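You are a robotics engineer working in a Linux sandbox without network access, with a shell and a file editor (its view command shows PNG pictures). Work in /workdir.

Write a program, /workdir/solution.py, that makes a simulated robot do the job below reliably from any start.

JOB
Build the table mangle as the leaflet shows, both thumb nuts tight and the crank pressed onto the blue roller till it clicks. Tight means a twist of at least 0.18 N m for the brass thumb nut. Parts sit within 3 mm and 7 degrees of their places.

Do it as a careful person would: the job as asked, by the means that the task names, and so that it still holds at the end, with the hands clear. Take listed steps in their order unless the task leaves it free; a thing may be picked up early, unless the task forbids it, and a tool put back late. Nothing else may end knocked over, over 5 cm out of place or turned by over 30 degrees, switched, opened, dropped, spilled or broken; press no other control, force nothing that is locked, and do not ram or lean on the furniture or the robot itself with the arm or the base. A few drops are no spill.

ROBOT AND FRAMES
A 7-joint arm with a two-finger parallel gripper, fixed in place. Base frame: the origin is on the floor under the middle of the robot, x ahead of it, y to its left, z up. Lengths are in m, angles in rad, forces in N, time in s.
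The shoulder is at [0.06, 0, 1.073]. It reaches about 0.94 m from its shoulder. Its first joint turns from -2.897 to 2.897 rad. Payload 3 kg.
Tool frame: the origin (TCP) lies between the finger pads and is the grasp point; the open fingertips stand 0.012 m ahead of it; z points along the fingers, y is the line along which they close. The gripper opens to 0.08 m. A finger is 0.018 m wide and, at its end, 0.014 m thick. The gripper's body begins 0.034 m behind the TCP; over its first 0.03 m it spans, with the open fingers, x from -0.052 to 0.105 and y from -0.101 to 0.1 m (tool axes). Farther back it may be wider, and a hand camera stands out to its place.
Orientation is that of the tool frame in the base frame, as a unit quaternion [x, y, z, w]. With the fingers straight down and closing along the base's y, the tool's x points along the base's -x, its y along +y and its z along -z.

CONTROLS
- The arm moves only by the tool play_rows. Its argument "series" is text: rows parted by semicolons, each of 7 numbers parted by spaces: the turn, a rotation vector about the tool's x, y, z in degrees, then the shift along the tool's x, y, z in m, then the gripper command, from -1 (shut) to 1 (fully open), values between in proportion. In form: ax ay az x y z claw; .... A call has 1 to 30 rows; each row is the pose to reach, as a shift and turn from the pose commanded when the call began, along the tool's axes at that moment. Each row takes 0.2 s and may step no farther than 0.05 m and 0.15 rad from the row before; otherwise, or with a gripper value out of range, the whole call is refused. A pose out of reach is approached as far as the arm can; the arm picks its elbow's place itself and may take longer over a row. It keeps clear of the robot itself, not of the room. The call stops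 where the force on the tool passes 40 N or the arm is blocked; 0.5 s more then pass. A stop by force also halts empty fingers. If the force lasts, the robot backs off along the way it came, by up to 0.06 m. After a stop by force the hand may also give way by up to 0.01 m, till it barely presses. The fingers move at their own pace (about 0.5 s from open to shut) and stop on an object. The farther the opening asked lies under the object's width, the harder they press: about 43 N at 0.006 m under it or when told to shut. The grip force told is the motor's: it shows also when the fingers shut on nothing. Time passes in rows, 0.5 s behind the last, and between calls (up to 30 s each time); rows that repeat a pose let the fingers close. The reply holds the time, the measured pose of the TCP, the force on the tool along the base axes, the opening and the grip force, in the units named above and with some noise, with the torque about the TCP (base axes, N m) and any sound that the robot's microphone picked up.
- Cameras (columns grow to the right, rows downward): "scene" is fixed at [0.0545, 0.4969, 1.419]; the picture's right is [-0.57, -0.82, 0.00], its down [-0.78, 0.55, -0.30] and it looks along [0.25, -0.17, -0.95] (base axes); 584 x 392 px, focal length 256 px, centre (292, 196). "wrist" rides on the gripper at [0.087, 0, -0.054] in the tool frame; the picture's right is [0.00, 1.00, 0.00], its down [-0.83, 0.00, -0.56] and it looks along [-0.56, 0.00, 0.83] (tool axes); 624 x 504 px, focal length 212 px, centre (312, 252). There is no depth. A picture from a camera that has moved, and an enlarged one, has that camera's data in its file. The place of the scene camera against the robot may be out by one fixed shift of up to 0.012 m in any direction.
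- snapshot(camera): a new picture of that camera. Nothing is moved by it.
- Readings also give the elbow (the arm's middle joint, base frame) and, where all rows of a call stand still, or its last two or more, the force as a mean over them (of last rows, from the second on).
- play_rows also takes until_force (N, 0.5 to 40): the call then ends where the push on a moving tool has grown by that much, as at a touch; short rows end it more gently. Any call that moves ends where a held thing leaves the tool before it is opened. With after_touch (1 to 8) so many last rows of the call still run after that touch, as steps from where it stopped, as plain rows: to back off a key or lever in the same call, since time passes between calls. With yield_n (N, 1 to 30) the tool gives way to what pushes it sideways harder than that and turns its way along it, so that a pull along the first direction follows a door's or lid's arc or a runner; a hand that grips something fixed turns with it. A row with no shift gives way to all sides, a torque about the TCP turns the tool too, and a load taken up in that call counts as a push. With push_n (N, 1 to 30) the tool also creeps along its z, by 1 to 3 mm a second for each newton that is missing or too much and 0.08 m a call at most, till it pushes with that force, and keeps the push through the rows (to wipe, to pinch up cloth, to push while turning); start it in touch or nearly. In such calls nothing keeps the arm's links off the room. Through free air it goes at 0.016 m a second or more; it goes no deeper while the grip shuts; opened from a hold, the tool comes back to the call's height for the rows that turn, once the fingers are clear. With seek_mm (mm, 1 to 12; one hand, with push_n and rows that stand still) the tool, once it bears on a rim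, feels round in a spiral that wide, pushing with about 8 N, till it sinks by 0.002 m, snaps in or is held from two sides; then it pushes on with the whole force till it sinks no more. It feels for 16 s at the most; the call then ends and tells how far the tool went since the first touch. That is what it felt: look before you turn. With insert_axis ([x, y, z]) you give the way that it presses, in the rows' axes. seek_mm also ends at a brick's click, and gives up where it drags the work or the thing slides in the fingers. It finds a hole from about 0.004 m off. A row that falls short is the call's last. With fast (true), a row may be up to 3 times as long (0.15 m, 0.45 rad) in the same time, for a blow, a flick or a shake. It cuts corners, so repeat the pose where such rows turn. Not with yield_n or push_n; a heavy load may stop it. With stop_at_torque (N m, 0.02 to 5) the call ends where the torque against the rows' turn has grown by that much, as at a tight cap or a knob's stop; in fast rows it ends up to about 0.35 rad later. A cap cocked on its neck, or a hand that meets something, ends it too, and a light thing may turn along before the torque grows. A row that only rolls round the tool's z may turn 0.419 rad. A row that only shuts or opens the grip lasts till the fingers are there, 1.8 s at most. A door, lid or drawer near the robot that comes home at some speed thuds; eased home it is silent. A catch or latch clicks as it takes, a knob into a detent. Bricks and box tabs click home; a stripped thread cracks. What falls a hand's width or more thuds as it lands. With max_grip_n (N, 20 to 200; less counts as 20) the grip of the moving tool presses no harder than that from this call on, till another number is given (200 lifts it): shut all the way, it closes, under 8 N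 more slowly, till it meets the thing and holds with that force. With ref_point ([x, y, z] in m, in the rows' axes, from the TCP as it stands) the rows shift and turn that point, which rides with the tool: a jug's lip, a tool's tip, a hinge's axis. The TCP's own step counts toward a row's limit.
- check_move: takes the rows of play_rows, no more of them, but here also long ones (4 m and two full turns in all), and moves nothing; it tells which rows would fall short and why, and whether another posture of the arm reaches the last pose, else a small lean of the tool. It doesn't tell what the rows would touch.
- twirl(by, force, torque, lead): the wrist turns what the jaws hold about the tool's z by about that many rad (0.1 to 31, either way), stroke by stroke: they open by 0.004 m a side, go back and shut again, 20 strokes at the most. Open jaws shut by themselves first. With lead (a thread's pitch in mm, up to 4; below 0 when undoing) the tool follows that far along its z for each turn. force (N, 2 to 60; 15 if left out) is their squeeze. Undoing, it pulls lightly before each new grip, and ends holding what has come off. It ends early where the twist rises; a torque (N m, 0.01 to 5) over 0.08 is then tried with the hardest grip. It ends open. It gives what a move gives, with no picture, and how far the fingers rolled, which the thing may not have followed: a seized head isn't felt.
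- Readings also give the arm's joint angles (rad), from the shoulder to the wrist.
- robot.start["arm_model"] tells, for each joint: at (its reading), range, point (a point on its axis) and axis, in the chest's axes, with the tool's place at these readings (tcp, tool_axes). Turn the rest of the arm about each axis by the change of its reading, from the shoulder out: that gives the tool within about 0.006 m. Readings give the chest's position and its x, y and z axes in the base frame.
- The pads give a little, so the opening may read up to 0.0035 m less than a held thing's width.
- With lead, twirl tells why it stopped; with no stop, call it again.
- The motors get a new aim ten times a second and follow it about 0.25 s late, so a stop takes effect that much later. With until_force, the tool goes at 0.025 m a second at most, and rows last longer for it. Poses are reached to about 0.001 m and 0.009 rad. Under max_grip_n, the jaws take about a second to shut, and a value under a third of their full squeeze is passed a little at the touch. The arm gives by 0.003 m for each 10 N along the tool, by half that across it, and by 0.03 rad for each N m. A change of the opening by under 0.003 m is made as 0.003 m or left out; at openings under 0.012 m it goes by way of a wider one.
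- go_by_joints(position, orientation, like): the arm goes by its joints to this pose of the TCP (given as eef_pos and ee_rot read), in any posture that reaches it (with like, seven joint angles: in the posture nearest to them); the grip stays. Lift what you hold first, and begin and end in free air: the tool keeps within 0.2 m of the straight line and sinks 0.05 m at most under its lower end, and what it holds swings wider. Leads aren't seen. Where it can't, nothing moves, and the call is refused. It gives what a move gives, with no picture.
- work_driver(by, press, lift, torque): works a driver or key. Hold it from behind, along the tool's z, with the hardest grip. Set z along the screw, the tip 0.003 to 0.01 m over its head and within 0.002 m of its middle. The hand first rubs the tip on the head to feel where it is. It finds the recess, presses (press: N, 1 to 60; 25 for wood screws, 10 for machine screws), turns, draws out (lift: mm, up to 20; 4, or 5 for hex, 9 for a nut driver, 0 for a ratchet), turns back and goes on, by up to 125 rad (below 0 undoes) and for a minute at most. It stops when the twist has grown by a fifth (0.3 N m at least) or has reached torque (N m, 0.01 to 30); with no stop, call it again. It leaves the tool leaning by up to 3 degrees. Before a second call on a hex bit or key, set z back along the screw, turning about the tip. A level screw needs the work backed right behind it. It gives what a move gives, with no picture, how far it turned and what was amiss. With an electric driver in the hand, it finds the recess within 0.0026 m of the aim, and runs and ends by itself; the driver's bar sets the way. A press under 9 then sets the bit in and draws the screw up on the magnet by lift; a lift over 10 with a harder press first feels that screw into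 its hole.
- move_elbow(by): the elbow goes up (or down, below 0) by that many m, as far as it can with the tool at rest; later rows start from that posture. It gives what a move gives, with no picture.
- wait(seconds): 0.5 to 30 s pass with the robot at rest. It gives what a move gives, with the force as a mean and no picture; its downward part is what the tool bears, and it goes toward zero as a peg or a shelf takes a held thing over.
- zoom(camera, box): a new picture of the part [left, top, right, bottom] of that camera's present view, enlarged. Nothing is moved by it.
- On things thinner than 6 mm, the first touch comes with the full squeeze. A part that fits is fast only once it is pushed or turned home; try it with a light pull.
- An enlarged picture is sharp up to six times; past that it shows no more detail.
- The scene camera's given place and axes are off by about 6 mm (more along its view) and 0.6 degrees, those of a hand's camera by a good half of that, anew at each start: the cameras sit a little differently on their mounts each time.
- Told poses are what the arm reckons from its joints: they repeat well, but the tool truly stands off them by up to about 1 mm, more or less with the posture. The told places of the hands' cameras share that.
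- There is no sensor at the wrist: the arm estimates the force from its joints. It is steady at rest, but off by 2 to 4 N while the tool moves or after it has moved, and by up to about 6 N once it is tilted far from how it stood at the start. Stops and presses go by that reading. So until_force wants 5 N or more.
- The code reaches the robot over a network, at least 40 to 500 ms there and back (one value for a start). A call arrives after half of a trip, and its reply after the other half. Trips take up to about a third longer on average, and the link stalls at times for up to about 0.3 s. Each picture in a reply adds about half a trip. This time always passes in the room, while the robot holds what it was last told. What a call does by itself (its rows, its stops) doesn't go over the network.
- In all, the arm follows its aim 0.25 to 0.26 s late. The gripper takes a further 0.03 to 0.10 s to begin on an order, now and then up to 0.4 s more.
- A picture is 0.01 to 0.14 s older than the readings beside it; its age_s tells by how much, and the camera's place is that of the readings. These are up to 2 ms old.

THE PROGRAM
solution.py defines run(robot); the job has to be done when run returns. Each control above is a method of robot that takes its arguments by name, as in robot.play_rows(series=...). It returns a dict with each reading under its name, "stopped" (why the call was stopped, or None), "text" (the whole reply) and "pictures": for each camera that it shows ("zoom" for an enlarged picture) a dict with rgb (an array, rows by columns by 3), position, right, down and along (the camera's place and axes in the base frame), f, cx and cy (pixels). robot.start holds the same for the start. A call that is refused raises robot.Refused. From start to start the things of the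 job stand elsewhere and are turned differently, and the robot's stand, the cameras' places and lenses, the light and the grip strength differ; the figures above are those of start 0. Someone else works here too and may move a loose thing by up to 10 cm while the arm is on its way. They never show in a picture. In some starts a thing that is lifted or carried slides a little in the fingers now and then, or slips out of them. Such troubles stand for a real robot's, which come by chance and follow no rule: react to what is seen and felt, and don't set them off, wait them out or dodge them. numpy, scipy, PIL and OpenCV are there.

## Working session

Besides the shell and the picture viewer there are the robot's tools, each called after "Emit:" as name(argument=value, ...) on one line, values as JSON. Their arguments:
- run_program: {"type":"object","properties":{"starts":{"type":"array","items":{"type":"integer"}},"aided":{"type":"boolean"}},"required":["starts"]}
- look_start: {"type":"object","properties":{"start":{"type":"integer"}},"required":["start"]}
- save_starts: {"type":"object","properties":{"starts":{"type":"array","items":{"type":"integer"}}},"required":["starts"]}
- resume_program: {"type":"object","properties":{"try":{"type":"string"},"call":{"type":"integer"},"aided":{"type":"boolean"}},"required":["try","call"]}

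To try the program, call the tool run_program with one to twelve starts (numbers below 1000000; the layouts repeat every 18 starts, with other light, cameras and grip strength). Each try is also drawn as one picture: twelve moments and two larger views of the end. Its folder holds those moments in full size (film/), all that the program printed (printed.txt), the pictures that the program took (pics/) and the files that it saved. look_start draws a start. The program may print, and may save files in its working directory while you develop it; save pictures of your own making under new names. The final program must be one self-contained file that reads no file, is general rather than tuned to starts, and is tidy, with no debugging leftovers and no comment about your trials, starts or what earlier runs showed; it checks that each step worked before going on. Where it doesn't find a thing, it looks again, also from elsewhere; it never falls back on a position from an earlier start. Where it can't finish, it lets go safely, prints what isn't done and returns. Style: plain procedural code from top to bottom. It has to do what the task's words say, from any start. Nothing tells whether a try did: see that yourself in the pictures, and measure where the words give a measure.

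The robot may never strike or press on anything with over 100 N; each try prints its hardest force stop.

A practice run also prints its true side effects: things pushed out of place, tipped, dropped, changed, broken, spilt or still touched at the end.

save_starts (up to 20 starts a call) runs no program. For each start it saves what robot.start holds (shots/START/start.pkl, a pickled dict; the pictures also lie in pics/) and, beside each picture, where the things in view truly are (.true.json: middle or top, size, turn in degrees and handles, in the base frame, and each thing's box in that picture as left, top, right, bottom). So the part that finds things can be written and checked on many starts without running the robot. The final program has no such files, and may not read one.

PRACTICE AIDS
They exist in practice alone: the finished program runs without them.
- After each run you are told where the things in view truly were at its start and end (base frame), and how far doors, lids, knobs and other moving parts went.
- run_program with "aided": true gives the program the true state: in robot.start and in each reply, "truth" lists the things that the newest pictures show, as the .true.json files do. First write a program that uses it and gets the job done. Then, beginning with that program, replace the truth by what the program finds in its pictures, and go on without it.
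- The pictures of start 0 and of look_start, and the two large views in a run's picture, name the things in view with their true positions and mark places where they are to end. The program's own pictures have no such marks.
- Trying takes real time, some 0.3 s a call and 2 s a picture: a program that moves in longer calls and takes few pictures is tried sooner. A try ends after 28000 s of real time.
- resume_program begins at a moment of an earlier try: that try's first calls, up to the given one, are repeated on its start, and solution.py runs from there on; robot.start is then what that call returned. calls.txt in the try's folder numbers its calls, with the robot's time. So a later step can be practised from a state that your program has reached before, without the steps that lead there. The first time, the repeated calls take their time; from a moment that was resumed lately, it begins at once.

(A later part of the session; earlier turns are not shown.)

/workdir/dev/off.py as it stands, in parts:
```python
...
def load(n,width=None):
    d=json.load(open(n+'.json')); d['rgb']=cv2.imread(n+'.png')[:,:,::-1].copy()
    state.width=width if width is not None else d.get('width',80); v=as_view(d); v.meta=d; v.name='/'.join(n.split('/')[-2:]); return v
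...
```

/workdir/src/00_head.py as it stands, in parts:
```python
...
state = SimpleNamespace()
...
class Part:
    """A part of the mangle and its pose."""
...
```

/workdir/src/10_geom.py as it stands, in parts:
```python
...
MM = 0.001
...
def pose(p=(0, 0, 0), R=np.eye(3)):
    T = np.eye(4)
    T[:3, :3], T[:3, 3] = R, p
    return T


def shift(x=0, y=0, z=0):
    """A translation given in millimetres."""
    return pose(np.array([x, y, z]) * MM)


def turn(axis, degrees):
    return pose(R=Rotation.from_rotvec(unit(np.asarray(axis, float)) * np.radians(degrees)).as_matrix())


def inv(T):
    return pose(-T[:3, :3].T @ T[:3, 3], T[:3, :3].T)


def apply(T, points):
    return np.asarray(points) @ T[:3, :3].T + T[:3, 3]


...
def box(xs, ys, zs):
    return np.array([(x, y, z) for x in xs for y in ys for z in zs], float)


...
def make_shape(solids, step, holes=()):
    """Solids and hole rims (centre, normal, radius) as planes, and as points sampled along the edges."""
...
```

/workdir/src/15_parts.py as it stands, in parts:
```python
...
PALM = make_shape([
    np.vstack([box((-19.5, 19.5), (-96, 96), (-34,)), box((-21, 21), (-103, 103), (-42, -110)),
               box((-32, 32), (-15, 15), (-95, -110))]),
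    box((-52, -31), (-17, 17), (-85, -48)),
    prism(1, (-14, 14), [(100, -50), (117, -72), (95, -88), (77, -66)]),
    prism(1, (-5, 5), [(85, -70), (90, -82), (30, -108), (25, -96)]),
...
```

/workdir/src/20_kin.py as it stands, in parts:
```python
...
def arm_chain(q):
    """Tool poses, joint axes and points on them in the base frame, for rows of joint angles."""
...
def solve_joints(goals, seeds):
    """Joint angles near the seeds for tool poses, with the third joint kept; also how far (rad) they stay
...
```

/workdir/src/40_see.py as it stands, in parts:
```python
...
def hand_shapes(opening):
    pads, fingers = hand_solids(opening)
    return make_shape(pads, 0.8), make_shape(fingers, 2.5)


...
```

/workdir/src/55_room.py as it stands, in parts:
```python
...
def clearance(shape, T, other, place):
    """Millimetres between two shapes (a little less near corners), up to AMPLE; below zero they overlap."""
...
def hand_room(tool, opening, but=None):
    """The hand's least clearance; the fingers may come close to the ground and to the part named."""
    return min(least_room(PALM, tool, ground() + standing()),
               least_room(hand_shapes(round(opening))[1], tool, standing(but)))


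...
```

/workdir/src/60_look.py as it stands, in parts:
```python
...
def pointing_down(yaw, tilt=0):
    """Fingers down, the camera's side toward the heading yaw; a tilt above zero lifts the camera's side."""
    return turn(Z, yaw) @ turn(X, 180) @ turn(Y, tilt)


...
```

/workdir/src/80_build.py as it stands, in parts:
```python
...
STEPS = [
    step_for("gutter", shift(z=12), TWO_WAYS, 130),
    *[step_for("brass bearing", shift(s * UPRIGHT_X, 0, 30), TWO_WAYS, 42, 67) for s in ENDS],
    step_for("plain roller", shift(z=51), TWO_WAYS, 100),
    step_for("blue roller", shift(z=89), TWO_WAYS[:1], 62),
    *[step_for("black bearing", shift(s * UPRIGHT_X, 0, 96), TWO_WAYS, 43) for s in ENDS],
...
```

```bash
cd /workdir && cat src/80_build.py dev/devlib.py dev/t_aided.py dev/t_x.py dev/build.sh dev/resume.sh dev/off.py dev/o_sur.py dev/o_close.py dev/k2.py dev/t_collect.py dev/sh.py
```

```text
# ---------------------------------------------------------------- the leaflet's steps

def step_for(name, place, turns, depth, early=0.0, way=-Z, lean=40):
    """A step: the part's place in the frame, its like turns there, how far before it the way in begins,
    and how far before it the part is let go."""
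    seats = [pose(-way * early * MM) @ place @ T for T in turns]
    return SimpleNamespace(name=name, place=place, seats=seats, depth=depth, early=early, way=way, lean=lean)


TWO_WAYS = [np.eye(4), turn(Z, 180)]
ANY_WAY = [turn(Z, yaw) for yaw in range(0, 360, 15)]
ENDS = -1, 1
STEPS = [
    step_for("gutter", shift(z=12), TWO_WAYS, 130),
    *[step_for("brass bearing", shift(s * UPRIGHT_X, 0, 30), TWO_WAYS, 42, 67) for s in ENDS],
    step_for("plain roller", shift(z=51), TWO_WAYS, 100),
    step_for("blue roller", shift(z=89), TWO_WAYS[:1], 62),
    *[step_for("black bearing", shift(s * UPRIGHT_X, 0, 96), TWO_WAYS, 43) for s in ENDS],
    *[step_for("spring", shift(s * UPRIGHT_X, 0, 110), ANY_WAY, 29) for s in ENDS],
    step_for("top bar", shift(z=POST_TOP), TWO_WAYS, 30),
    *[step_for("thumb nut", shift(s * UPRIGHT_X, -s * STUD_Y, 142), ANY_WAY, 15, 6, lean=2) for s in ENDS],
    step_for("crank", shift(124.5, 0, 89), [turn(X, 0), turn(X, 180)], 21, way=-X),
]


def frame_from_here(points):
    """The frame's pose as the hand's camera sees it round the points, free of the arm's own errors."""
    view = photo(apply(state.frame, points * MM), 6)
    screens = [(SHAPES[part.name], part.T) for part in state.built]
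    if state.held:
        screens.append((SHAPES[state.held.name], view.tool @ state.held.T))
    centre = pose(points.mean(0) * MM)
    T, share, _ = fit(FRAME, state.frame, [view], trust(0.7, 0.1), (2.5, 2, 1.5, 1, 0.7, 0.7), screens)
    log('frame here %.2f' % share, g6(inv(state.frame) @ T @ centre, centre)); show(view, FRAME, T)  # dev
    return T if share > 0.4 else state.frame


def line_up(step):
    """Brings the held part to its way in and measures it against the frame; gives the tool's pose at the seat."""
    seat, room = seat_for(state.held.T, state.held.width, step)
    log('seat room %.1f' % room)  # dev
    if room < 1:
        raise Trouble("the hand has no room to put the %s in as it holds it" % step.name)
    travel(state.frame @ pose(-step.way * (step.depth + 5) * MM) @ seat @ inv(state.held.T))
    look_in_hand(trust(0.05, 0.1))
    x = step.place[0, 3] / MM
    frame = frame_from_here(box((x - 15, x + 15) if x else (-110, 110), (-30, 30), (90, 160) if x else (10, 160)))
    return frame @ seat @ inv(state.held.T)


def work_in(seated, step, force, enough):
    """Feels the held part along its way to the seat, trying a little to each side where it catches.
    Tells whether it came within so many millimetres."""
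    way = state.frame[:3, :3] @ step.way
    u, v = (state.frame[:3, :3] @ axis for axis in (Y, np.cross(step.way, Y)))
    beyond = 0 if step.early else 1.5
    for a, b in (0, 0), (1, 0), (-1, 0), (0, 1), (0, -1):
        goal = pose((a * u + b * v + beyond * way) * MM) @ seated
        left = feel(goal, way, force, max(12, step.depth / 5)) - beyond
        if left < enough:
            return True
        move(pose(-way * 9 * MM) @ state.aim, step=10)
    move(pose(-way * (step.depth - left) * MM) @ state.aim, step=10)
    return False


def lower_in(step):
    """Lets the held part down into its place and leaves it there."""
    if not work_in(line_up(step), step, 14, 2):
        raise Trouble("the %s did not go in" % step.name)
    part = let_go()
    move(raised(state.aim, step.depth), step=15)
    state.built.append(Part(step.name, raised(part.T, -step.early)))


def seek_in(seated, step, force):
    """Feels the held part onto its peg, searching round where it meets the tip; gives the millimetres left."""
    way = state.frame[:3, :3] @ step.way
    if feel(seated, way, 8) > 1.5 or force > 10:
        play([state.aim] * 2, push_n=force, seek_mm=3, insert_axis=(way @ state.aim[:3, :3]).tolist())
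        log('seek', state.reply['stopped'], state.reply['text'].split('chest axes')[-1][50:], state.force, g6(inv(state.frame) @ state.tool, inv(state.frame) @ seated))  # dev
    return (seated - state.tool)[:3, 3] @ way / MM


def screw_on(step):
    """Sets the held nut on its stud and turns it till it is tight."""
    if seek_in(line_up(step), step, 8) > 4:
        move(raised(state.aim, step.depth), step=10)
        raise Trouble("the thumb nut did not go onto its stud")
    state.built.append(Part(step.name, state.tool @ state.held.T))
    state.held = None
    for _ in range(6):
        reply = note(state.robot.twirl(by=31, torque=0.3, lead=1))
        state.aim, state.opening = state.tool, state.width
        log('twirl', reply['stopped'], reply.get('fingers rolled'), in_frame(state.tool[:3, 3]))  # dev
        if reply["stopped"]:
            break

# ---- dev helpers
import json, os
np.set_printoptions(precision=2, suppress=True, linewidth=190)
TRUTH = []; SHOWN = []
NAME = {'mangle gutter':'gutter','drive roller':'blue roller','coil spring':'spring','mangle top bar':'top bar','brass thumb nut':'thumb nut','black roller crank':'crank'}
def g6(A, B): d = gap(A, B); return np.r_[d[:3] / MM, np.degrees(d[3:])]
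def log(*a):
    with open('log.txt', 'a') as f: print('[%d]' % getattr(state, 'calls', 0), *a, file=f)
def show(view, shape, T):
    im = view.rgb[:, :, ::-1].copy()
    for p in edge_points(SHAPES[shape] if isinstance(shape, str) else shape, T, view, view.screens)[1]:
        cv2.circle(im, tuple(int(round(x * 8)) for x in p - .5), 7, (0, 255, 0), -1, cv2.LINE_AA, 3)
    cv2.imwrite('s%03d.jpg' % state.calls, im)
def keep_view(v, name, **extra):
    cv2.imwrite(name + '.png', v.rgb[:, :, ::-1])
    json.dump(dict(position=v.told[:3,3].tolist(), right=v.told[:3,0].tolist(), down=v.told[:3,1].tolist(), along=v.told[:3,2].tolist(), f=v.f, cx=v.centre[0], cy=v.centre[1], width=state.width, **extra), open(name + '.json', 'w'))
def checkpoint():
    import pickle
    d = {k: getattr(state, k) for k in ('mount','frame','aim','opening','focal','arm','shoulder','grey','calls') if hasattr(state, k)}
    d.update(built=[(p.name, p.T) for p in state.built], loose=[(p.name, p.T) for p in state.loose], held=state.held, truth=TRUTH)
    pickle.dump(d, open('cp%03d.pkl' % state.calls, 'wb')); log('CHECKPOINT')
class Spy:
    def __init__(s, r): s.r = r; s.start = r.start; s.Refused = r.Refused; state.calls = 0; s.eat(r.start)
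    def eat(s, rep):
        for t in rep.get('truth') or []:
            n = NAME.get(t['name'], t['name'])
            TRUTH[:] = [u for u in TRUTH if not (u['n'] == n and (n not in SMALL or np.linalg.norm(np.subtract(u['centre'], t['centre'])) < .01))] + [dict(t, n=n, call=state.calls)]
        return rep
    def __getattr__(s, n):
        def f(**k):
            state.calls += 1; rep = s.eat(getattr(s.r, n)(**k))
            with open('replies.txt', 'a') as g: print(state.calls, n, {a: b for a, b in k.items() if a != 'series'}, rep['text'].replace('\n', ' | ') if n != 'zoom' else '', file=g)
            return rep
        return f
def true_pose(t):
    n = t['n']; R = turn(Z, t['yaw'] + (90 if 'roller' in n else 0))
    return pose(np.array(t['centre']) - R[:3, :3] @ middle_of(n), R[:3, :3])
def begin(robot):
    state.robot = robot; note(robot.start); state.aim = state.tool; state.opening = FULL_OPENING; state.mount = np.eye(4)
    state.built, state.loose, state.held = [], [], None
    if 'arm_model' in robot.start and 'wrist' in robot.start.get('pictures', {}):
        state.focal = robot.start['pictures']['wrist']['f']
        state.arm = {k: np.array(v) for k, v in robot.start['arm_model'].items()}; state.arm['chest'] = np.array(robot.start['chest position']); state.shoulder = state.arm['chest'] + state.arm['point'][0]
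def resume(robot):
    import pickle, base64
    d = pickle.loads(base64.b64decode(CP)); begin(robot)
    TRUTH[:] = d.pop('truth', TRUTH)
    for k, v in d.items(): setattr(state, k, [Part(*p) for p in v] if k in ('built', 'loose') else v)
def report():
    for t in TRUTH:
        if t['n'] in SHAPES and t['call'] >= state.calls - 1: log(t['n'], in_frame(t['centre']).round(1), t['tilt'], round((t['yaw'] - heading(state.frame[:, 0]) + 180) % 360 - 180))
CP = None
def fetch(step):
    checkpoint(); log('=====', step.name)
    part = [p for p in state.loose if p.name == step.name][0]
    spot = apply(part.T, middle_of(part.name))
    views = look_at(spot, 24 if step.name in SMALL else 125, part)
    T, e, c = recognise(step.name, usual_turns(step.name), spot, 10, views, standing(part))
    log('seen %.2f %.2f' % (e, c), g6(T, part.T)); show(views[1], part.name, T); part.T = T
    grip = plan_grip(part, step)
    log('grip', grip.point, 'tilt %.0f' % tilt_of(-grip.tool[:3, 2]), grip.opening)
    pick(part, grip)
def run(robot):
    robot = Spy(robot); state.debug = 0
    if CP: resume(robot)
    else:
        begin(robot); find_frame()
        V = survey_views(); state.grey = board_colour(V[1])
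        for i, v in enumerate(V): keep_view(v, 'wide%d' % i)
        json.dump(TRUTH, open('truth.json', 'w')); np.save('cal.npy', [state.mount, state.frame])
        state.loose = [Part(t['n'], true_pose(t)) for t in TRUTH if t['n'] in SHAPES]
    try:
        for step in STEPS[len(state.built):10]:
            fetch(step)
            lower_in(step)
        checkpoint()
    except Trouble as e: log('TROUBLE', e); print(e)
    travel(state.frame @ shift(0, -90, 220) @ pointing_down(-90)); v = photo(apply(state.frame, FRAME['corners'])); keep_view(v, 'end')
    report()
def peek(name, n):
    v = photo(apply(state.frame, box((90, 190), (-70, 70), (60, 130)) * MM), 0); keep_view(v, name)
    log(name, in_frame(state.tool[:3, 3]), state.force, [(t['n'][:6], in_frame(t['centre']).round(1).tolist(), t['tilt'], t['yaw']) for t in TRUTH if t['call'] == state.calls and t['n'] in n])
def run(robot):
    robot = Spy(robot); state.debug = 0; resume(robot); W = ('crank', 'blue roller', 'table mangle frame')
    way = -state.frame[:3, 0]
    for k in range(12):
        play([pose(way * MM) @ state.aim] * 3); log(k, in_frame(state.aim[:3, 3]), state.reply['stopped'], state.reply['text'].split('chest axes')[-1][50:]); peek('p%d' % k, W)
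        if state.reply['stopped'] or abs(state.force[1]) > 32 or 'click' in state.reply['text']: break
    checkpoint()
    for k in range(8):
        play([pose(-way * MM) @ state.aim] * 3); peek('q%d' % k, W)
        if in_frame(state.tool[:3, 3])[0] > 128.5: break
    let_go(); peek('open', W); move(raised(state.aim, 40)); peek('up', W); note(robot.wait(seconds=3)); peek('later', W); checkpoint()
#!/bin/sh
cd /workdir; cat src/[0-8]*.py dev/devlib.py "$@" > solution.py; python -c "import solution"
#!/bin/sh
# usage: resume.sh checkpoint.pkl extra.py
cd /workdir; cp="$1"; shift; cat src/[0-8]*.py dev/devlib.py "$@" > solution.py; echo "CP = '$(base64 -w0 $cp)'" >> solution.py; python -c "import solution"
import sys,json,glob,os,time,pickle
for f in sorted(glob.glob('/workdir/src/[0-8]*.py')): exec(compile(open(f).read(),f,'exec'))
np.set_printoptions(precision=2,suppress=True,linewidth=190)
_s=pickle.load(open('/workdir/shots/0/start.pkl','rb'))
state.arm={k:np.array(v) for k,v in _s['arm_model'].items()}; state.arm['chest']=np.array(_s['chest position']); state.shoulder=state.arm['chest']+state.arm['point'][0]
state.mount=np.eye(4); state.focal=212
def load(n,width=None):
    d=json.load(open(n+'.json')); d['rgb']=cv2.imread(n+'.png')[:,:,::-1].copy()
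    state.width=width if width is not None else d.get('width',80); v=as_view(d); v.meta=d; v.name='/'.join(n.split('/')[-2:]); return v
def true_frame(d):
    f=[t for t in json.load(open(d+'/truth.json')) if 'frame' in t['name']][0]
    return pose([*f['centre'][:2],.729])@turn(Z,f['yaw'])@shift(0,9,0)
def use(d):
    state.mount,state.frame=np.load(f'/workdir/dev/cal/{os.path.basename(d)}.npy')
def overlay(v,items,screens=()):
    im=v.rgb[:,:,::-1].copy()
    for shape,T in items:
        Q,px,n=edge_points(shape,T,v,[*v.screens,*screens])
        for p in px: cv2.circle(im,tuple(int(round(x*8)) for x in p-.5),7,(0,255,0),-1,cv2.LINE_AA,3)
    cv2.putText(im,getattr(v,'name',''),(4,16),0,.55,(0,255,255),1); return im
def sheet(ims,cols,sc=1,out='/workdir/dev/t.png'):
    ims=[cv2.resize(i,None,fx=sc,fy=sc,interpolation=cv2.INTER_AREA) for i in ims]
    h=max(i.shape[0] for i in ims); w=max(i.shape[1] for i in ims)
    ims=[np.pad(i,((0,h-i.shape[0]),(0,w-i.shape[1]),(0,0))) for i in ims]
    while len(ims)%cols: ims.append(ims[0]*0)
    cv2.imwrite(out,np.vstack([np.hstack(ims[i:i+cols]) for i in range(0,len(ims),cols)]))
def g6(A,B): d=gap(A,B); return np.r_[d[:3]/MM,np.degrees(d[3:])]
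NAME={'mangle gutter':'gutter','drive roller':'blue roller','coil spring':'spring','mangle top bar':'top bar','brass thumb nut':'thumb nut','black roller crank':'crank'}
def truths(d):
    out=[]
    for t in json.load(open(d+'/truth.json')):
        n=NAME.get(t['name'],t['name'])
        if n in SHAPES: out.append((n,np.array(t['centre']),t))
    return out
def mosaic(d,i):
    a,b=load(f'{d}/survey{i}0'),load(f'{d}/survey{i}1'); f=a.f*.75
    def span(v): return (np.array([[0,0],[624,504]])-v.centre)/v.f
    lo=np.minimum(span(a)[0],span(b)[0]); hi=np.maximum(span(a)[1],span(b)[1]); lo[0]=max(span(a)[0,0],span(b)[0,0]); hi[0]=min(span(a)[1,0],span(b)[1,0])
    size=((hi-lo)*f).astype(int); g=np.stack(np.meshgrid(np.arange(size[0]),np.arange(size[1])),-1)+.5; flat=g/f+lo
    im=sample(a.rgb,flat*a.f+a.centre); pb=flat*b.f+b.centre; m=inside(b,pb,0)&~inside(a,flat*a.f+a.centre,0); im[m]=sample(b.rgb,pb)[m]
    state.width=80; v=as_view(dict(a.meta,rgb=im,f=f,cx=-lo[0]*f,cy=-lo[1]*f)); v.name=f'{d[-2:]}/{i}'; return v
exec(open('/workdir/dev/off.py').read())
state.debug=int(sys.argv[1]); ims=[]
for s in sys.argv[2:]:
    d='data/'+s; use(d); V=[mosaic(d,i) for i in (1,0,2)]; state.grey=board_colour(V[0]); t=time.time()
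    parts=large_parts(V,LARGE,[]); un=small_spots(V,[(SHAPES[n],T) for n,T in parts]); TR=truths(d); msg=[]; used=set()
    for n,c,tt in TR:
        if n in LARGE:
            e=[np.linalg.norm(apply(T,middle_of(n))-c)/MM for m,T in parts if m==n]
            if not e or e[0]>3: msg.append(f'{n} {np.round(e)}')
        else:
            e=[np.linalg.norm((c-u)[:2])/MM for u in un]; used.add(np.argmin(e))
            if min(e)>8: msg.append(f'{n} T{tt["tilt"]} un{min(e):.0f}')
    print(s,len(parts),'un',len(un),'%.0fs'%(time.time()-t),'; '.join(msg),'extra',[tuple(in_frame(u)[:2].round().astype(int).tolist()) for k,u in enumerate(un) if k not in used],flush=True)
    for v in V:
        im=overlay(v,[(SHAPES[n],T) for n,T in parts])
        for u in un: cv2.circle(im,tuple(int(x) for x in project(v,u)),14,(0,0,255),1)
        ims.append(im)
sheet(ims[:9],3)
exec(open('/workdir/dev/off.py').read())
state.debug=0; rng=np.random.default_rng(0); R={}; ims=[]
want=sys.argv[1].split(',')
for d in sorted(glob.glob('data/*')):
    use(d); state.grey=board_colour(mosaic(d,1))
    for f in sorted(glob.glob(d+'/close*.json')):
        v=load(f[:-5]); t=v.meta['truth']; n=NAME.get(t['name'],t['name'])
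        if not any(w in n for w in want) or t['tilt'] not in (0,89) and not('roller' in n): continue
        c=np.array(t['centre']); spot=c+np.r_[rng.normal(0,.003,2),0]
        G=search(SHAPES[n],[resting(n,T,spot) for T in usual_turns(n)],v,1 if n in SMALL else 2,10,3)
        if not G: continue
        T,sh,H=best_fit(SHAPES[n],G,[v],trust((6,6,.3),(.1,.1,8)) if n!='crank' else trust((6,6,1),(3,3,8)),(3,2.5,2,1.5,1,.7,.5,.5),[(FRAME,state.frame)])
        e=(apply(T,middle_of(n))-c)/MM; R.setdefault(n,[]).append((sh,colour_share(n,v,T),np.linalg.norm(e[:2]),e[2]))
        ims.append((n,sh,overlay(v,[(SHAPES[n],T)])))
for n,r in R.items():
    r=np.array(r); print('%-14s'%n,len(r),'share',np.percentile(r[:,0],[0,10,50,100]),'col',np.percentile(r[:,1],[0,10,50]),'exy',np.percentile(r[:,2],[50,90,100]),'ez',np.percentile(r[:,3],[0,50,100]))
out=[]
for n in R:
    L=sorted([x for x in ims if x[0]==n],key=lambda x:x[1]); out+=[L[0][2],L[1][2],L[len(L)//2][2]]
sheet(out,3,1)
exec(open('/workdir/dev/off.py').read())
print(state.arm['range'].T)
for k in range(18):
    s=pickle.load(open(f'shots/{k}/start.pkl','rb')); state.arm['chest']=np.array(s['chest position']); state.shoulder=state.arm['chest']+state.arm['point'][0]
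    tr=json.load(open(glob.glob(f'shots/{k}/pics/*scene*.true.json')[0])); tr=tr if isinstance(tr,list) else tr['things']
    f=[t for t in tr if 'frame' in t['name']][0]; c=f.get('centre',f.get('middle'))
    F=pose([*c[:2],.729])@turn(Z,f['yaw'])@shift(0,9,0)
    out=[]
    for leg in(-65,65):
        goals=[F@shift(leg,y-7,z+23)@pointing_down(90,55) for y,z in((-52,12),(-52,40),(-110,40),(-110,0),(-140,20))]
        best=(-2,)
        for q3 in np.arange(-2.4,2.5,.3):
          for q5 in(-2.2,0,2.2):
            seed=elbow_up(goals[0])[0][0]; seed[[2,4,5]]=q3,q5,.8; seed[0]-=q3*.7
            q,m=solve_joints(goals[0],seed)
            if m[0]<0: continue
            q,m=solve_joints(goals,q[0])
            if m.min()>best[0]: best=(m.min(),q[0],arm_chain(q)[2][:,3,2].min())
        out.append(best)
    print(k,apply(inv(F),state.shoulder)[:2].round(2),*['%.2f %s e%.2f'%(b[0],b[1].round(1),b[2]) if b[0]>-2 else 'none' for b in out])

import json
def begin(robot):
    state.robot=robot; note(robot.start); state.aim=state.tool; state.opening=80; state.mount=np.eye(4); state.focal=robot.start['pictures']['wrist']['f']
    state.arm={k:np.array(v) for k,v in robot.start['arm_model'].items()}; state.arm['chest']=np.array(robot.start['chest position']); state.shoulder=state.arm['chest']+state.arm['point'][0]
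TRUTH={}
def snap(name,points,margin=8,**extra):
    old=state.robot.zoom; got={}
    v=photo(points,margin)
    cv2.imwrite(name+'.png',v.rgb[:,:,::-1])
    d=dict(position=v.told[:3,3].tolist(),right=v.told[:3,0].tolist(),down=v.told[:3,1].tolist(),along=v.told[:3,2].tolist(),f=v.f,cx=v.centre[0],cy=v.centre[1],width=state.width,tool=state.tool.tolist(),q=state.joints.tolist(),**extra)
    json.dump(d,open(name+'.json','w'))
def down(deg): return turn(Z,deg)@turn(X,180)
def goto(T,z=0.95):
    z=max(z,T[2,3]); path=line(state.aim,at_height(state.aim,max(z,state.aim[2,3])),45); a=state.aim; state.aim=path[-1]
    path+=cross(at_height(T,z)); state.aim=a
    follow(path+line(path[-1],T,45))
class Spy:
    def __init__(s,r): s.r=r; s.start=r.start; s.eat(r.start)
    def eat(s,rep):
        for t in rep.get('truth') or []: TRUTH[(t['name'],tuple(np.round(t['centre'],2)))]=t
        return rep
    def __getattr__(s,n): return lambda **k: s.eat(getattr(s.r,n)(**k))
def run(robot):
    robot=Spy(robot); begin(robot)
    f=[t for t in TRUTH.values() if 'frame' in t['name']][0]
    F=pose([*f['centre'][:2],.729])@turn(Z,f['yaw'])@shift(0,9,0)
    az=np.degrees(np.arctan2(F[1,3],F[0,3]-.06))
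    goto(turn(Z,az)@pose([.52,0,1.12])@down(180)@turn(Y,10)); snap('over',apply(F,box((-.5,.5),(-.35,.3),(0,))))
    for i,(x,y,yaw) in enumerate([(0,-10,-90),(-20,-20,-160),(20,-20,-20)]):
        goto(F@shift(x,y,290)@down(yaw)); snap(f'cal{i}',apply(F,FRAME['corners']),6)
        if i==0:
            for w in (70,30):
                set_opening(w); snap(f'fing{w}',apply(state.tool,hand_shapes(w)[0]['corners']),6)
            set_opening(80)
    for i,x in enumerate((-290,0,290)):
        T=F@shift(x,-170,350)@down(-90)@turn(Y,15)@pose(-CAMERA[:3,3])
        if elbow_up(T)[1][0]<.1: T=F@shift(x*.85,-200,350)@down(-90)@pose(-CAMERA[:3,3])
        goto(T)
        for j,ys in enumerate(((-335,-100),(-130,130))): snap(f'survey{i}{j}',apply(F,box((x-165,x+165),ys,(0,))*MM),0)
    k=0
    for t in sorted(TRUTH.values(),key=lambda t:(inv(F)@[*t['centre'],1])[0]):
        if not any(w in t['name'] for w in('bearing','spring','nut','crank','gutter','shelf','top bar','roller')): continue
        if 'roller' in t['name'] and 'crank' not in t['name'] and k%2: continue
        P=np.array(t['centre']); a=np.degrees(np.arctan2(P[1],P[0]-.06)); big=max(t['size'])>.1; rad=max(t['size'])/2
        yaw=a+180+(0,50,-50,85,-85)[k%5]; k+=1
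        for h,tl in [(h,tl) for h in((150,190) if big else (85,120,150,190)) for tl in (0,-15,-30)]:
            T=pose(P)@turn(Z,a+90)@turn(X,tl)@turn(Z,-a-90)@shift(z=h)@down(yaw)@shift(x=-10)
            if elbow_up([T,at_height(T,max(.93,T[2,3]))])[1].min()>.1 and min(clearance(s,T,o,F) for s in(PALM,hand_shapes(80)[1]) for o in (FRAME,LEAFLET))>25: break
        else: print('skip',t['name']); continue
        try: goto(T,.93)
        except Trouble as e: print(e); break
        snap(f"close{k:02d}",P+box((-rad,rad),(-rad,rad),(0,)),12,truth=t)
    json.dump(list(TRUTH.values()),open('truth.json','w'))
import sys,glob,subprocess
# usage: sh.py rundir first last [cols scale]
d,a,b=sys.argv[1],int(sys.argv[2]),int(sys.argv[3])
fs=[f for f in sorted(glob.glob(d+'/s[0-9]*.jpg')) if a<=int(f.split('/')[-1][1:-4])<=b]
subprocess.run(['python','dev/tile.py','dev/t.png',*(sys.argv[4:6] or ['3','0.8']),'0',*fs])
```

```bash
cd /workdir && ls runs/023_start7 | head -50; cat runs/023_start7/printed.txt | tail -30; ls shots/7/pics; python - <<'E'
import json,glob
for f in glob.glob('shots/7/pics/*scene*.true.json'):
    d=json.load(open(f)); d=d if isinstance(d,list) else d
    print(json.dumps(d)[:4000])
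E
```

```text
calls.txt
cp346.pkl
cp368.pkl
film
film.png
later.json
later.png
log.txt
open.json
open.png
p0.json
p0.png
p1.json
p1.png
p10.json
p10.png
p11.json
p11.png
p2.json
p2.png
p3.json
p3.png
p4.json
p4.png
p5.json
p5.png
p6.json
p6.png
p7.json
p7.png
p8.json
p8.png
p9.json
p9.png
pics
printed.txt
q0.json
q0.png
q1.json
q1.png
q2.json
q2.png
q3.json
q3.png
q4.json
q4.png
q5.json
q5.png
q6.json
q6.png
000_scene.json
000_scene.png
000_scene.true.json
000_wrist.json
000_wrist.png
000_wrist.true.json
{"time_s": 0.0, "things": [{"name": "table mangle frame", "centre": [0.663, -0.001, 0.808], "size": [0.236, 0.118, 0.158], "yaw": -91.0, "tilt": 0, "foot_top_z": [0.729, 0.887], "box": [268, 117, 381, 195]}, {"name": "mangle gutter", "centre": [0.49, 0.002, 0.737], "size": [0.184, 0.056, 0.016], "yaw": -91.0, "tilt": 0, "foot_top_z": [0.729, 0.745], "box": [267, 214, 353, 254]}, {"name": "plain roller", "centre": [0.68, -0.316, 0.748], "size": [0.038, 0.038, 0.232], "yaw": -179.0, "tilt": 90, "foot_top_z": [0.729, 0.767], "box": [411, 160, 514, 190]}, {"name": "drive roller", "centre": [0.605, -0.326, 0.748], "size": [0.038, 0.038, 0.255], "yaw": 177.0, "tilt": 90, "foot_top_z": [0.729, 0.767], "box": [406, 192, 521, 222]}, {"name": "brass bearing", "centre": [0.489, 0.314, 0.736], "size": [0.023, 0.028, 0.014], "yaw": -149.0, "tilt": 0, "foot_top_z": [0.729, 0.743], "box": [165, 204, 181, 218]}, {"name": "black bearing", "centre": [0.573, 0.304, 0.741], "size": [0.023, 0.028, 0.024], "yaw": -174.0, "tilt": 0, "foot_top_z": [0.729, 0.753], "box": [179, 170, 193, 182]}, {"name": "coil spring", "centre": [0.613, 0.17, 0.741], "size": [0.018, 0.018, 0.024], "yaw": -91.0, "tilt": 0, "foot_top_z": [0.729, 0.753], "box": [242, 164, 250, 173]}, {"name": "brass bearing", "centre":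 [0.416, -0.032, 0.736], "size": [0.023, 0.028, 0.014], "yaw": 89.0, "tilt": 0, "foot_top_z": [0.729, 0.743], "box": [313, 262, 326, 277]}, {"name": "black bearing", "centre": [0.527, 0.134, 0.741], "size": [0.023, 0.028, 0.024], "yaw": 66.0, "tilt": 0, "foot_top_z": [0.729, 0.753], "box": [247, 200, 263, 216]}, {"name": "coil spring", "centre": [0.446, 0.379, 0.741], "size": [0.018, 0.018, 0.024], "yaw": -155.0, "tilt": 0, "foot_top_z": [0.729, 0.753], "box": [135, 220, 146, 229]}, {"name": "mangle top bar", "centre": [0.731, 0.244, 0.742], "size": [0.224, 0.058, 0.026], "yaw": -91.0, "tilt": 0, "foot_top_z": [0.729, 0.755], "box": [175, 96, 274, 136]}, {"name": "feed shelf", "centre": [0.496, 0.232, 0.757], "size": [0.17, 0.044, 0.056], "yaw": 179.0, "tilt": 0, "foot_top_z": [0.729, 0.785], "box": [187, 172, 225, 251]}, {"name": "brass thumb nut", "centre": [0.614, 0.367, 0.737], "size": [0.026, 0.026, 0.016], "yaw": 87.0, "tilt": 0, "foot_top_z": [0.729, 0.745], "box": [156, 148, 168, 160]}, {"name": "brass thumb nut", "centre": [0.415, 0.105, 0.737], "size": [0.026, 0.026, 0.016], "yaw": -57.0, "tilt": 0, "foot_top_z": [0.729, 0.745], "box": [252, 253, 264, 265]}, {"name": "black roller crank", "centre": [0.477, -0.264, 0.739], "size": [0.078, 0.022, 0.064], "yaw": -3.0, "tilt": 89, "foot_top_z": [0.726, 0.753], "box": [410, 242, 445, 277]}, {"name": "grey work board", "centre": [0.559, -0.029, 0.732], "size": [0.88, 0.34, 0.025], "yaw": -91.0, "tilt": 0, "foot_top_z": [0.72, 0.745], "box": [122, 104, 528, 303]}]}
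```

View /workdir/runs/012_start7/wide1.png

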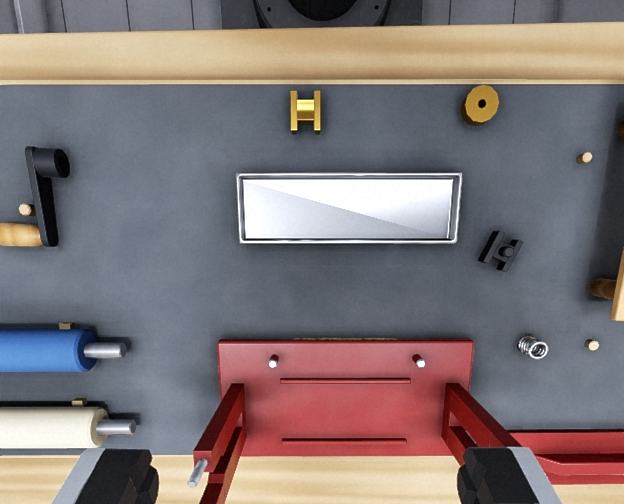

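```bash
cd /workdir && cat > dev/k3.py <<'E'
exec(open('/workdir/dev/off.py').read())
rng=np.random.default_rng(0)
low,high=state.arm['range'].T
for k in range(18):
    s=pickle.load(open(f'shots/{k}/start.pkl','rb')); state.arm['chest']=np.array(s['chest position']); state.shoulder=state.arm['chest']+state.arm['point'][0]
    tr=json.load(open(glob.glob(f'shots/{k}/pics/*scene*.true.json')[0]))['things']
    f=[t for t in tr if 'frame' in t['name']][0]; c=f['centre']
    F=pose([*c[:2],.729])@turn(Z,f['yaw'])@shift(0,9,0)
    out=[]
    for leg in(-65,65):
        G=F@shift(leg,-59,35)@pointing_down(90,55)
        seeds=rng.uniform(low,high,(600,7)); seeds[:,3]=2.2; seeds[:,5]=.8
        q,m=solve_joints([G]*600,seeds)
        for _ in range(1): 
            q[:,[0,4]]=(q[:,[0,4]]+np.pi)%(2*np.pi)-np.pi; q,m=solve_joints([G]*600,q)
        P=arm_chain(q)[2]; ok=(P[:,3,2]>1.0)
        m=np.where(ok,m,-1); i=m.argmax()
        out.append('%.2f %s e%s'%(m[i],q[i].round(1),apply(inv(F),P[i,3]).round(2)))
    print(k,apply(inv(F),state.shoulder)[:2].round(2),*out)
E
OMP_NUM_THREADS=1 python dev/k3.py
```

```text
0 [ 0.07 -0.68] 0.16 [-2.7 -0.8 -2.6  2.  -2.7  0.7 -0.6] e[ 0.12 -0.4   0.51] -0.02 [ 2.7 -1.5 -2.   2.1 -2.9  0.7 -1.5] e[ 0.35 -0.51  0.34]
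1 [ 0.02 -0.68] 0.06 [ 0.1  1.   0.8  2.1 -2.8  0.7 -0.9] e[ 0.17 -0.42  0.48] 0.00 [ 1.8  1.2 -1.   2.1  2.9  0.7  1.2] e[-0.21 -0.46  0.41]
2 [ 0.03 -0.56] 0.01 [ 2.8 -0.6 -2.6  2.4 -2.8  0.8 -0.4] e[ 0.08 -0.33  0.57] -0.13 [ 1.   0.8 -0.9  2.5  3.   0.8  0.8] e[-0.17 -0.37  0.51]
3 [ 0.05 -0.68] 0.11 [ 0.3  0.9  0.7  2.  -2.8  0.7 -0.8] e[ 0.15 -0.41  0.5 ] -0.01 [ 2.   1.4 -1.1  2.1  2.9  0.7  1.4] e[-0.22 -0.49  0.37]
4 [ 0.17 -0.58] 0.39 [ 1.3  0.6 -0.   2.2 -2.5  0.7 -0.2] e[ 0.05 -0.37  0.56] 0.05 [-2.7 -0.6 -2.6  2.4 -2.8  0.8 -0.4] e[ 0.22 -0.34  0.56]
5 [ 0.06 -0.68] 0.14 [ 0.4  0.8  0.6  2.  -2.7  0.7 -0.7] e[ 0.13 -0.4   0.51] -0.02 [ 2.6 -1.5 -2.   2.1 -2.9  0.7 -1.6] e[ 0.35 -0.53  0.32]
6 [ 0.17 -0.68] 0.41 [ 1.1  0.8  0.   1.9 -2.5  0.5 -0.4] e[ 0.07 -0.42  0.52] 0.10 [ 0.2  0.9  0.7  2.1 -2.8  0.7 -0.8] e[ 0.29 -0.41  0.49]
7 [ 0.01 -0.61] -0.01 [ 2.4 -0.8 -2.3  2.3 -2.9  0.8 -0.7] e[ 0.16 -0.38  0.51] -0.05 [ 0.9  1.  -0.9  2.3  2.9  0.8  0.9] e[-0.19 -0.39  0.48]
8 [ 0.02 -0.63] 0.03 [ 0.1  0.8  0.8  2.2 -2.8  0.8 -0.7] e[ 0.15 -0.38  0.51] -0.05 [ 1.9  1.1 -1.   2.3  2.9  0.8  1.1] e[-0.21 -0.42  0.45]
9 [-0.05 -0.63] -0.08 [-0.5  1.3  1.   2.3 -2.9  0.8 -1.3] e[ 0.23 -0.46  0.39] 0.07 [ 1.3  0.7 -0.6  2.2  2.8  0.8  0.6] e[-0.13 -0.37  0.53]
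10 [ 0.08 -0.68] 0.17 [ 0.4  0.8  0.6  2.  -2.7  0.7 -0.7] e[ 0.13 -0.4   0.51] -0.02 [-0.4  1.4  1.1  2.1 -2.9  0.7 -1.4] e[ 0.35 -0.5   0.36]
11 [-0.08 -0.58] -0.14 [-2.5 -1.3  2.1  2.4  3.   0.8  1.3] e[-0.37 -0.45  0.39] 0.14 [-0.7  0.6 -0.4  2.3  2.7  0.8  0.4] e[-0.08 -0.34  0.56]
12 [ 0.02 -0.68] 0.07 [ 0.1  1.   0.8  2.1 -2.8  0.7 -0.9] e[ 0.17 -0.42  0.48] 0.00 [ 1.8  1.2 -1.   2.1  2.9  0.7  1.2] e[-0.21 -0.46  0.41]
13 [ 0.12 -0.68] 0.27 [ 0.8  0.8  0.3  2.  -2.6  0.6 -0.5] e[ 0.1  -0.41  0.52] 0.02 [-0.1  1.1  0.9  2.1 -2.8  0.7 -1.1] e[ 0.33 -0.44  0.44]
14 [ 0.11 -0.57] 0.23 [ 1.   0.6  0.2  2.3 -2.6  0.8 -0.3] e[ 0.06 -0.34  0.57] -0.10 [-0.2  0.8  0.9  2.4 -3.   0.8 -0.8] e[ 0.3  -0.37  0.51]
15 [ 0.07 -0.68] 0.16 [ 0.4  0.8  0.6  2.  -2.7  0.7 -0.7] e[ 0.13 -0.4   0.51] -0.02 [ 2.7 -1.4 -2.1  2.1 -2.9  0.7 -1.5] e[ 0.35 -0.51  0.34]
16 [-0.03 -0.63] -0.06 [ 2.8 -1.1 -2.2  2.3 -2.9  0.8 -1.1] e[ 0.22 -0.43  0.44] 0.03 [ 1.4  0.8 -0.7  2.2  2.8  0.8  0.7] e[-0.15 -0.38  0.52]
17 [-0.03 -0.62] -0.07 [ 1.2 -1.2 -2.1  2.3 -2.9  0.8 -1.2] e[ 0.22 -0.44  0.43] 0.04 [-0.2  0.8 -0.7  2.2  2.8  0.8  0.7] e[-0.14 -0.37  0.52]
```

```bash
cd /workdir && cat > dev/k4.py <<'E'
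exec(open('/workdir/dev/off.py').read())
state.frame=np.eye(4); state.loose=[]
state.built=[Part(s.name,s.place) for s in STEPS[:12]]+[Part('crank',shift(124.5,0,89)@turn(X,-90))]
PL=make_shape([box((-84.9,84.9),(-21.9,21.9),(49.8,55.9))],1)
def surf(sol):
    return sol
for a in (0,10,15,20,25,30):
    res=[]
    for th in range(46,66,2):
        for s in (4,5.5,7,8):
            for h in range(14,34,2):
                held=shift(-65,0,h)@turn(Z,-a)@shift(y=-s)@pointing_down(90,th)
                c1=min(clearance(PALM,held,PL,np.eye(4)),clearance(hand_shapes(24)[1],held,PL,np.eye(4)))
                if c1<1: continue
                c2=apply(held,PALM['corners'])[:,2].min()/MM
                res.append((min(c1,c2-1),c1,c2,th,s,h,held))
    for s in (4,5.5,7,8):
        r=sorted([x for x in res if x[4]==s],key=lambda x:-x[0])[:2]
        for x in r:
            seatL=shift(0,-52,12)@x[6]; M=np.diag([-1,1,1,1.]); seatR=M@seatL@np.diag([1,-1,1,1.])
            print(a,'min %.1f plate %.1f ground %.1f tilt %d s %.1f h %d'%x[:6],'seat room L %.1f R %.1f'%(hand_room(seatL,22),hand_room(seatR,22)))
E
OMP_NUM_THREADS=1 python dev/k4.py
```

```text
0 min 2.0 plate 2.0 ground 3.0 tilt 60 s 4.0 h 24 seat room L 7.0 R 7.0
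0 min 1.9 plate 1.9 ground 5.3 tilt 58 s 4.0 h 24 seat room L 7.0 R 7.0
0 min 2.1 plate 2.1 ground 3.3 tilt 58 s 5.5 h 22 seat room L 7.0 R 7.0
0 min 2.0 plate 2.0 ground 5.3 tilt 58 s 5.5 h 24 seat room L 7.0 R 7.0
0 min 2.9 plate 2.9 ground 5.3 tilt 58 s 7.0 h 24 seat room L 7.0 R 7.0
0 min 2.4 plate 2.4 ground 7.7 tilt 56 s 7.0 h 24 seat room L 7.0 R 7.0
0 min 3.4 plate 3.4 ground 5.7 tilt 56 s 8.0 h 22 seat room L 7.0 R 7.0
0 min 3.3 plate 3.3 ground 5.3 tilt 58 s 8.0 h 24 seat room L 7.0 R 7.0
10 min 1.5 plate 1.5 ground 4.6 tilt 62 s 4.0 h 28 seat room L 7.1 R 7.1
10 min 1.4 plate 1.4 ground 2.6 tilt 62 s 4.0 h 26 seat room L 7.1 R 7.1
10 min 2.7 plate 2.7 ground 4.6 tilt 62 s 5.5 h 28 seat room L 7.1 R 7.1
10 min 2.1 plate 2.1 ground 5.0 tilt 60 s 5.5 h 26 seat room L 7.1 R 7.1
10 min 3.4 plate 3.4 ground 5.0 tilt 60 s 7.0 h 26 seat room L 7.1 R 7.1
10 min 2.8 plate 2.8 ground 7.3 tilt 58 s 7.0 h 26 seat room L 7.1 R 7.1
10 min 4.0 plate 4.0 ground 5.0 tilt 60 s 8.0 h 26 seat room L 7.1 R 7.1
10 min 3.7 plate 3.7 ground 7.3 tilt 58 s 8.0 h 26 seat room L 7.1 R 7.1
15 min 1.4 plate 1.4 ground 4.3 tilt 64 s 4.0 h 30 seat room L 7.0 R 7.0
15 min 1.3 plate 1.7 ground 2.3 tilt 64 s 4.0 h 28 seat room L 7.0 R 7.0
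15 min 2.5 plate 2.5 ground 4.6 tilt 62 s 5.5 h 28 seat room L 7.0 R 7.0
15 min 2.1 plate 2.1 ground 4.3 tilt 64 s 5.5 h 30 seat room L 7.0 R 7.0
15 min 3.6 plate 3.6 ground 4.6 tilt 62 s 7.0 h 28 seat room L 7.0 R 7.0
15 min 3.0 plate 3.0 ground 7.0 tilt 60 s 7.0 h 28 seat room L 7.0 R 7.0
15 min 3.6 plate 3.8 ground 4.6 tilt 62 s 8.0 h 28 seat room L 7.0 R 7.0
15 min 3.4 plate 3.4 ground 7.0 tilt 60 s 8.0 h 28 seat room L 7.0 R 7.0
20 min 1.6 plate 1.6 ground 4.3 tilt 64 s 4.0 h 30 seat room L 7.0 R 7.0
20 min 1.2 plate 1.2 ground 6.6 tilt 62 s 4.0 h 30 seat room L 7.0 R 7.0
20 min 2.2 plate 2.2 ground 4.3 tilt 64 s 5.5 h 30 seat room L 7.0 R 7.0
20 min 1.8 plate 1.8 ground 6.6 tilt 62 s 5.5 h 30 seat room L 7.0 R 7.0
20 min 3.1 plate 3.1 ground 4.3 tilt 64 s 7.0 h 30 seat room L 7.0 R 7.0
20 min 2.9 plate 2.9 ground 4.6 tilt 62 s 7.0 h 28 seat room L 7.0 R 7.0
20 min 3.6 plate 3.8 ground 4.6 tilt 62 s 8.0 h 28 seat room L 7.0 R 7.0
20 min 3.3 plate 3.3 ground 7.0 tilt 60 s 8.0 h 28 seat room L 7.0 R 7.0
25 min 1.2 plate 1.2 ground 6.3 tilt 64 s 4.0 h 32 seat room L 7.1 R 7.1
25 min -12.7 plate 1.3 ground -11.7 tilt 64 s 4.0 h 14 seat room L 0.3 R 0.3
25 min 2.2 plate 2.2 ground 4.3 tilt 64 s 5.5 h 30 seat room L 7.1 R 7.1
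25 min 1.7 plate 1.7 ground 6.6 tilt 62 s 5.5 h 30 seat room L 7.1 R 7.1
25 min 3.2 plate 3.2 ground 4.3 tilt 64 s 7.0 h 30 seat room L 7.1 R 7.1
25 min 2.9 plate 2.9 ground 6.6 tilt 62 s 7.0 h 30 seat room L 7.1 R 7.1
25 min 3.3 plate 3.4 ground 4.3 tilt 64 s 8.0 h 30 seat room L 7.1 R 7.1
25 min 3.0 plate 3.0 ground 4.6 tilt 62 s 8.0 h 28 seat room L 7.1 R 7.1
30 min 1.1 plate 1.1 ground 6.3 tilt 64 s 4.0 h 32 seat room L 7.1 R 7.1
30 min 2.1 plate 2.1 ground 6.3 tilt 64 s 5.5 h 32 seat room L 7.1 R 7.1
30 min 1.6 plate 1.6 ground 8.6 tilt 62 s 5.5 h 32 seat room L 7.1 R 7.1
30 min 2.9 plate 2.9 ground 4.3 tilt 64 s 7.0 h 30 seat room L 7.1 R 7.0
30 min 2.5 plate 2.5 ground 6.6 tilt 62 s 7.0 h 30 seat room L 7.1 R 7.0
30 min 3.4 plate 3.4 ground 6.6 tilt 62 s 8.0 h 30 seat room L 7.0 R 7.0
30 min 3.3 plate 3.8 ground 4.3 tilt 64 s 8.0 h 30 seat room L 7.0 R 7.0
```

```bash
cd /workdir && python - <<'E'
import json,glob,numpy as np
for k in range(18):
    tr=json.load(open(glob.glob(f'shots/{k}/pics/*scene*.true.json')[0]))['things']
    f=[t for t in tr if 'frame' in t['name']][0]; a=np.radians(f['yaw']); R=np.array([[np.cos(a),np.sin(a)],[-np.sin(a),np.cos(a)]])
    o=[]
    for n in ('shelf','gutter','top bar','crank','plain','drive'):
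        for t in tr:
            if n in t['name']:
                p=R@(np.array(t['centre'][:2])-f['centre'][:2])*1000-[0,9]; o.append('%s(%d,%d) y%d t%d'%(n[:5],*p,(t['yaw']-f['yaw']+180)%360-180,t['tilt']))
    print(k,f['yaw'],*o)
E
```

```text
0 -45.0 shelf(-260,-221) y0 t0 gutte(82,-199) y-127 t0 top b(-296,25) y6 t0 crank(294,-267) y-127 t87 plain(314,12) y-88 t90 drive(325,-62) y-92 t90
1 -45.0 shelf(-195,-233) y-143 t0 gutte(134,-228) y91 t0 top b(-265,12) y0 t0 crank(-33,-284) y-172 t89 plain(315,13) y-88 t90 drive(326,-61) y-91 t90
2 -90.0 shelf(-260,-221) y0 t0 gutte(-57,-168) y172 t0 top b(-265,13) y0 t0 crank(122,-132) y97 t89 plain(314,13) y-88 t90 drive(325,-61) y-92 t90
3 -44.0 shelf(-317,-250) y-159 t0 gutte(8,-217) y55 t0 top b(-265,14) y0 t0 crank(284,-130) y-12 t89 plain(315,10) y-88 t90 drive(326,-64) y-92 t90
4 -45.0 shelf(-93,-257) y9 t0 gutte(0,-182) y0 t0 top b(-265,12) y0 t0 crank(259,-118) y-169 t89 plain(314,12) y-88 t90 drive(325,-62) y-92 t90
5 -45.0 shelf(-342,-219) y-7 t0 gutte(106,-218) y61 t0 top b(-265,14) y0 t0 crank(325,-209) y-124 t89 plain(315,10) y-89 t90 drive(326,-64) y-92 t90
6 -45.0 shelf(-346,-209) y-172 t0 gutte(-11,-216) y83 t0 top b(-265,12) y0 t0 crank(214,-175) y-25 t89 plain(315,13) y-88 t90 drive(326,-61) y-91 t90
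7 -91.0 shelf(-230,-180) y-90 t0 gutte(0,-182) y0 t0 top b(-246,54) y0 t0 crank(266,-190) y88 t89 plain(314,13) y-88 t90 drive(325,-61) y-92 t90
8 -45.0 shelf(-260,-222) y0 t0 gutte(121,-239) y-10 t0 top b(-307,66) y150 t6 crank(289,-279) y-169 t89 plain(315,12) y-88 t90 drive(326,-62) y-91 t90
9 -44.0 shelf(-322,-238) y9 t0 gutte(-1,-181) y0 t0 top b(-264,16) y0 t0 crank(172,-106) y179 t89 plain(315,10) y-89 t90 drive(325,-64) y-92 t90
10 -46.0 shelf(-259,-222) y0 t0 gutte(164,-233) y14 t0 top b(-244,6) y171 t0 crank(137,-130) y-77 t89 plain(315,13) y-88 t90 drive(326,-61) y-92 t90
11 -135.0 shelf(-220,-225) y-178 t0 gutte(149,-175) y-153 t0 top b(-265,14) y0 t0 crank(377,-146) y103 t89 plain(314,11) y-89 t90 drive(325,-63) y-92 t90
12 -45.0 shelf(-270,-265) y0 t0 gutte(155,-216) y-119 t0 top b(-265,12) y0 t0 crank(347,-185) y-101 t89 plain(315,13) y-89 t90 drive(326,-61) y-92 t90
13 -45.0 shelf(-337,-221) y20 t0 gutte(67,-190) y-173 t0 top b(-265,12) y0 t0 crank(41,-257) y3 t89 plain(314,12) y-88 t90 drive(326,-62) y-92 t90
14 -44.0 shelf(-135,-257) y-10 t0 gutte(0,-182) y0 t0 top b(-264,15) y0 t0 crank(70,-110) y-1 t89 plain(315,10) y-88 t90 drive(326,-64) y-92 t90
15 -45.0 shelf(-385,-193) y-179 t4 gutte(0,-181) y0 t0 top b(-265,12) y0 t0 crank(266,-141) y176 t89 plain(314,12) y-89 t90 drive(325,-62) y-92 t90
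16 -45.0 shelf(-284,-228) y36 t0 gutte(-3,-118) y0 t0 top b(-265,12) y0 t0 crank(267,-236) y79 t89 plain(315,13) y-89 t90 drive(326,-61) y-92 t90
17 -135.0 shelf(-309,-197) y-178 t0 gutte(172,-209) y-94 t0 top b(-264,13) y0 t0 crank(62,-149) y63 t89 plain(315,10) y-88 t90 drive(326,-64) y-92 t90
```

```bash
cd /workdir && for r in 013 019 022; do grep -o "^[0-9]* play_rows\|joint angles: \[[^]]*\]" runs/${r}_start7/replies.txt | paste - - | awk 'NR%9==1' | cut -c1-100; done; grep -m1 play_rows runs/022_start7/replies.txt; grep -h check_move -r runs/*/calls.txt | head -3
```

```text
1 play_rows	joint angles: [-0.408, -0.209, 0.38, 2.122, 0.068, 1.388, -0.058]
19 play_rows	joint angles: [-0.44, 0.099, 0.339, 2.515, -0.068, 0.534, -0.564]
34 play_rows	joint angles: [-0.033, 0.435, 0.087, 1.97, -0.058, 0.742, 1.677]
45 play_rows	joint angles: [0.017, 0.522, 0.66, 2.187, -0.887, 0.773, -0.775]
58 play_rows	joint angles: [-0.62, 0.555, 0.771, 2.093, -0.881, 0.506, -2.339]
171 play_rows	joint angles: [-0.452, 0.4, 0.66, 2.21, -0.408, 0.648, 1.023]
184 play_rows	joint angles: [-0.757, 0.677, 0.967, 2.014, -0.913, 0.724, -2.358]
195 play_rows	joint angles: [-0.728, 0.703, 0.927, 2.005, -0.929, 0.702, -2.356]
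206 play_rows	joint angles: [0.346, 0.557, 0.379, 2.185, -0.075, 0.506, 1.216]
219 play_rows	joint angles: [-0.293, 0.588, 0.15, 1.787, -0.131, 0.953, -0.04]
232 play_rows	joint angles: [0.232, 1.033, 0.316, 1.218, -0.595, 1.115, -0.824]
243 play_rows	joint angles: [-0.115, 0.094, 0.117, 2.297, -0.016, 0.749, 0.03]
269 play_rows	joint angles: [0.26, 0.51, -0.113, 1.866, 0.084, 0.763, 0.258]
278 play_rows	joint angles: [0.321, 0.515, -0.18, 1.864, 0.131, 0.768, 0.613]
291 play_rows	joint angles: [0.339, 0.394, -0.003, 2.735, 0.201, 0.014, 0.874]
joint angles: [-0.164, 0.243, -0.305, 2.304, 0.124, 0.611, 0.489]	306 play_rows
joint angles: [-0.101, 0.63, -0.192, 1.838, 0.541, 0.82, 0.934]	321 play_rows
269 play_rows {} t: 630.3 | eef_pos: [0.694, 0.0988, 0.8849] | ee_rot: [0.078, 0.997, 0.002, 0.004] | ft_force: [0.4, -1.2, 0.7] | mean force: [0.46, -1.2, 0.63] | ft_torque: [0.01, 0.12, 0.07] | grip_width: 0.0238 | finger_force: 37.0 | joint angles: [0.26, 0.51, -0.113, 1.866, 0.084, 0.763, 0.258] | elbow: [0.2799, 0.0491, 1.3089] | joints allow a turn about the tool's z of: [2.269, -4.538] | chest position: [-0.0002, -0.0001, 1.073] | chest axes: [[1.0, 0.0, 0.0], [0.0, 1.0, 0.0], [0.0, 0.0, 1.0]]
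2 2.1 s check_move
3 3.6 s check_move
5 5.1 s check_move
```

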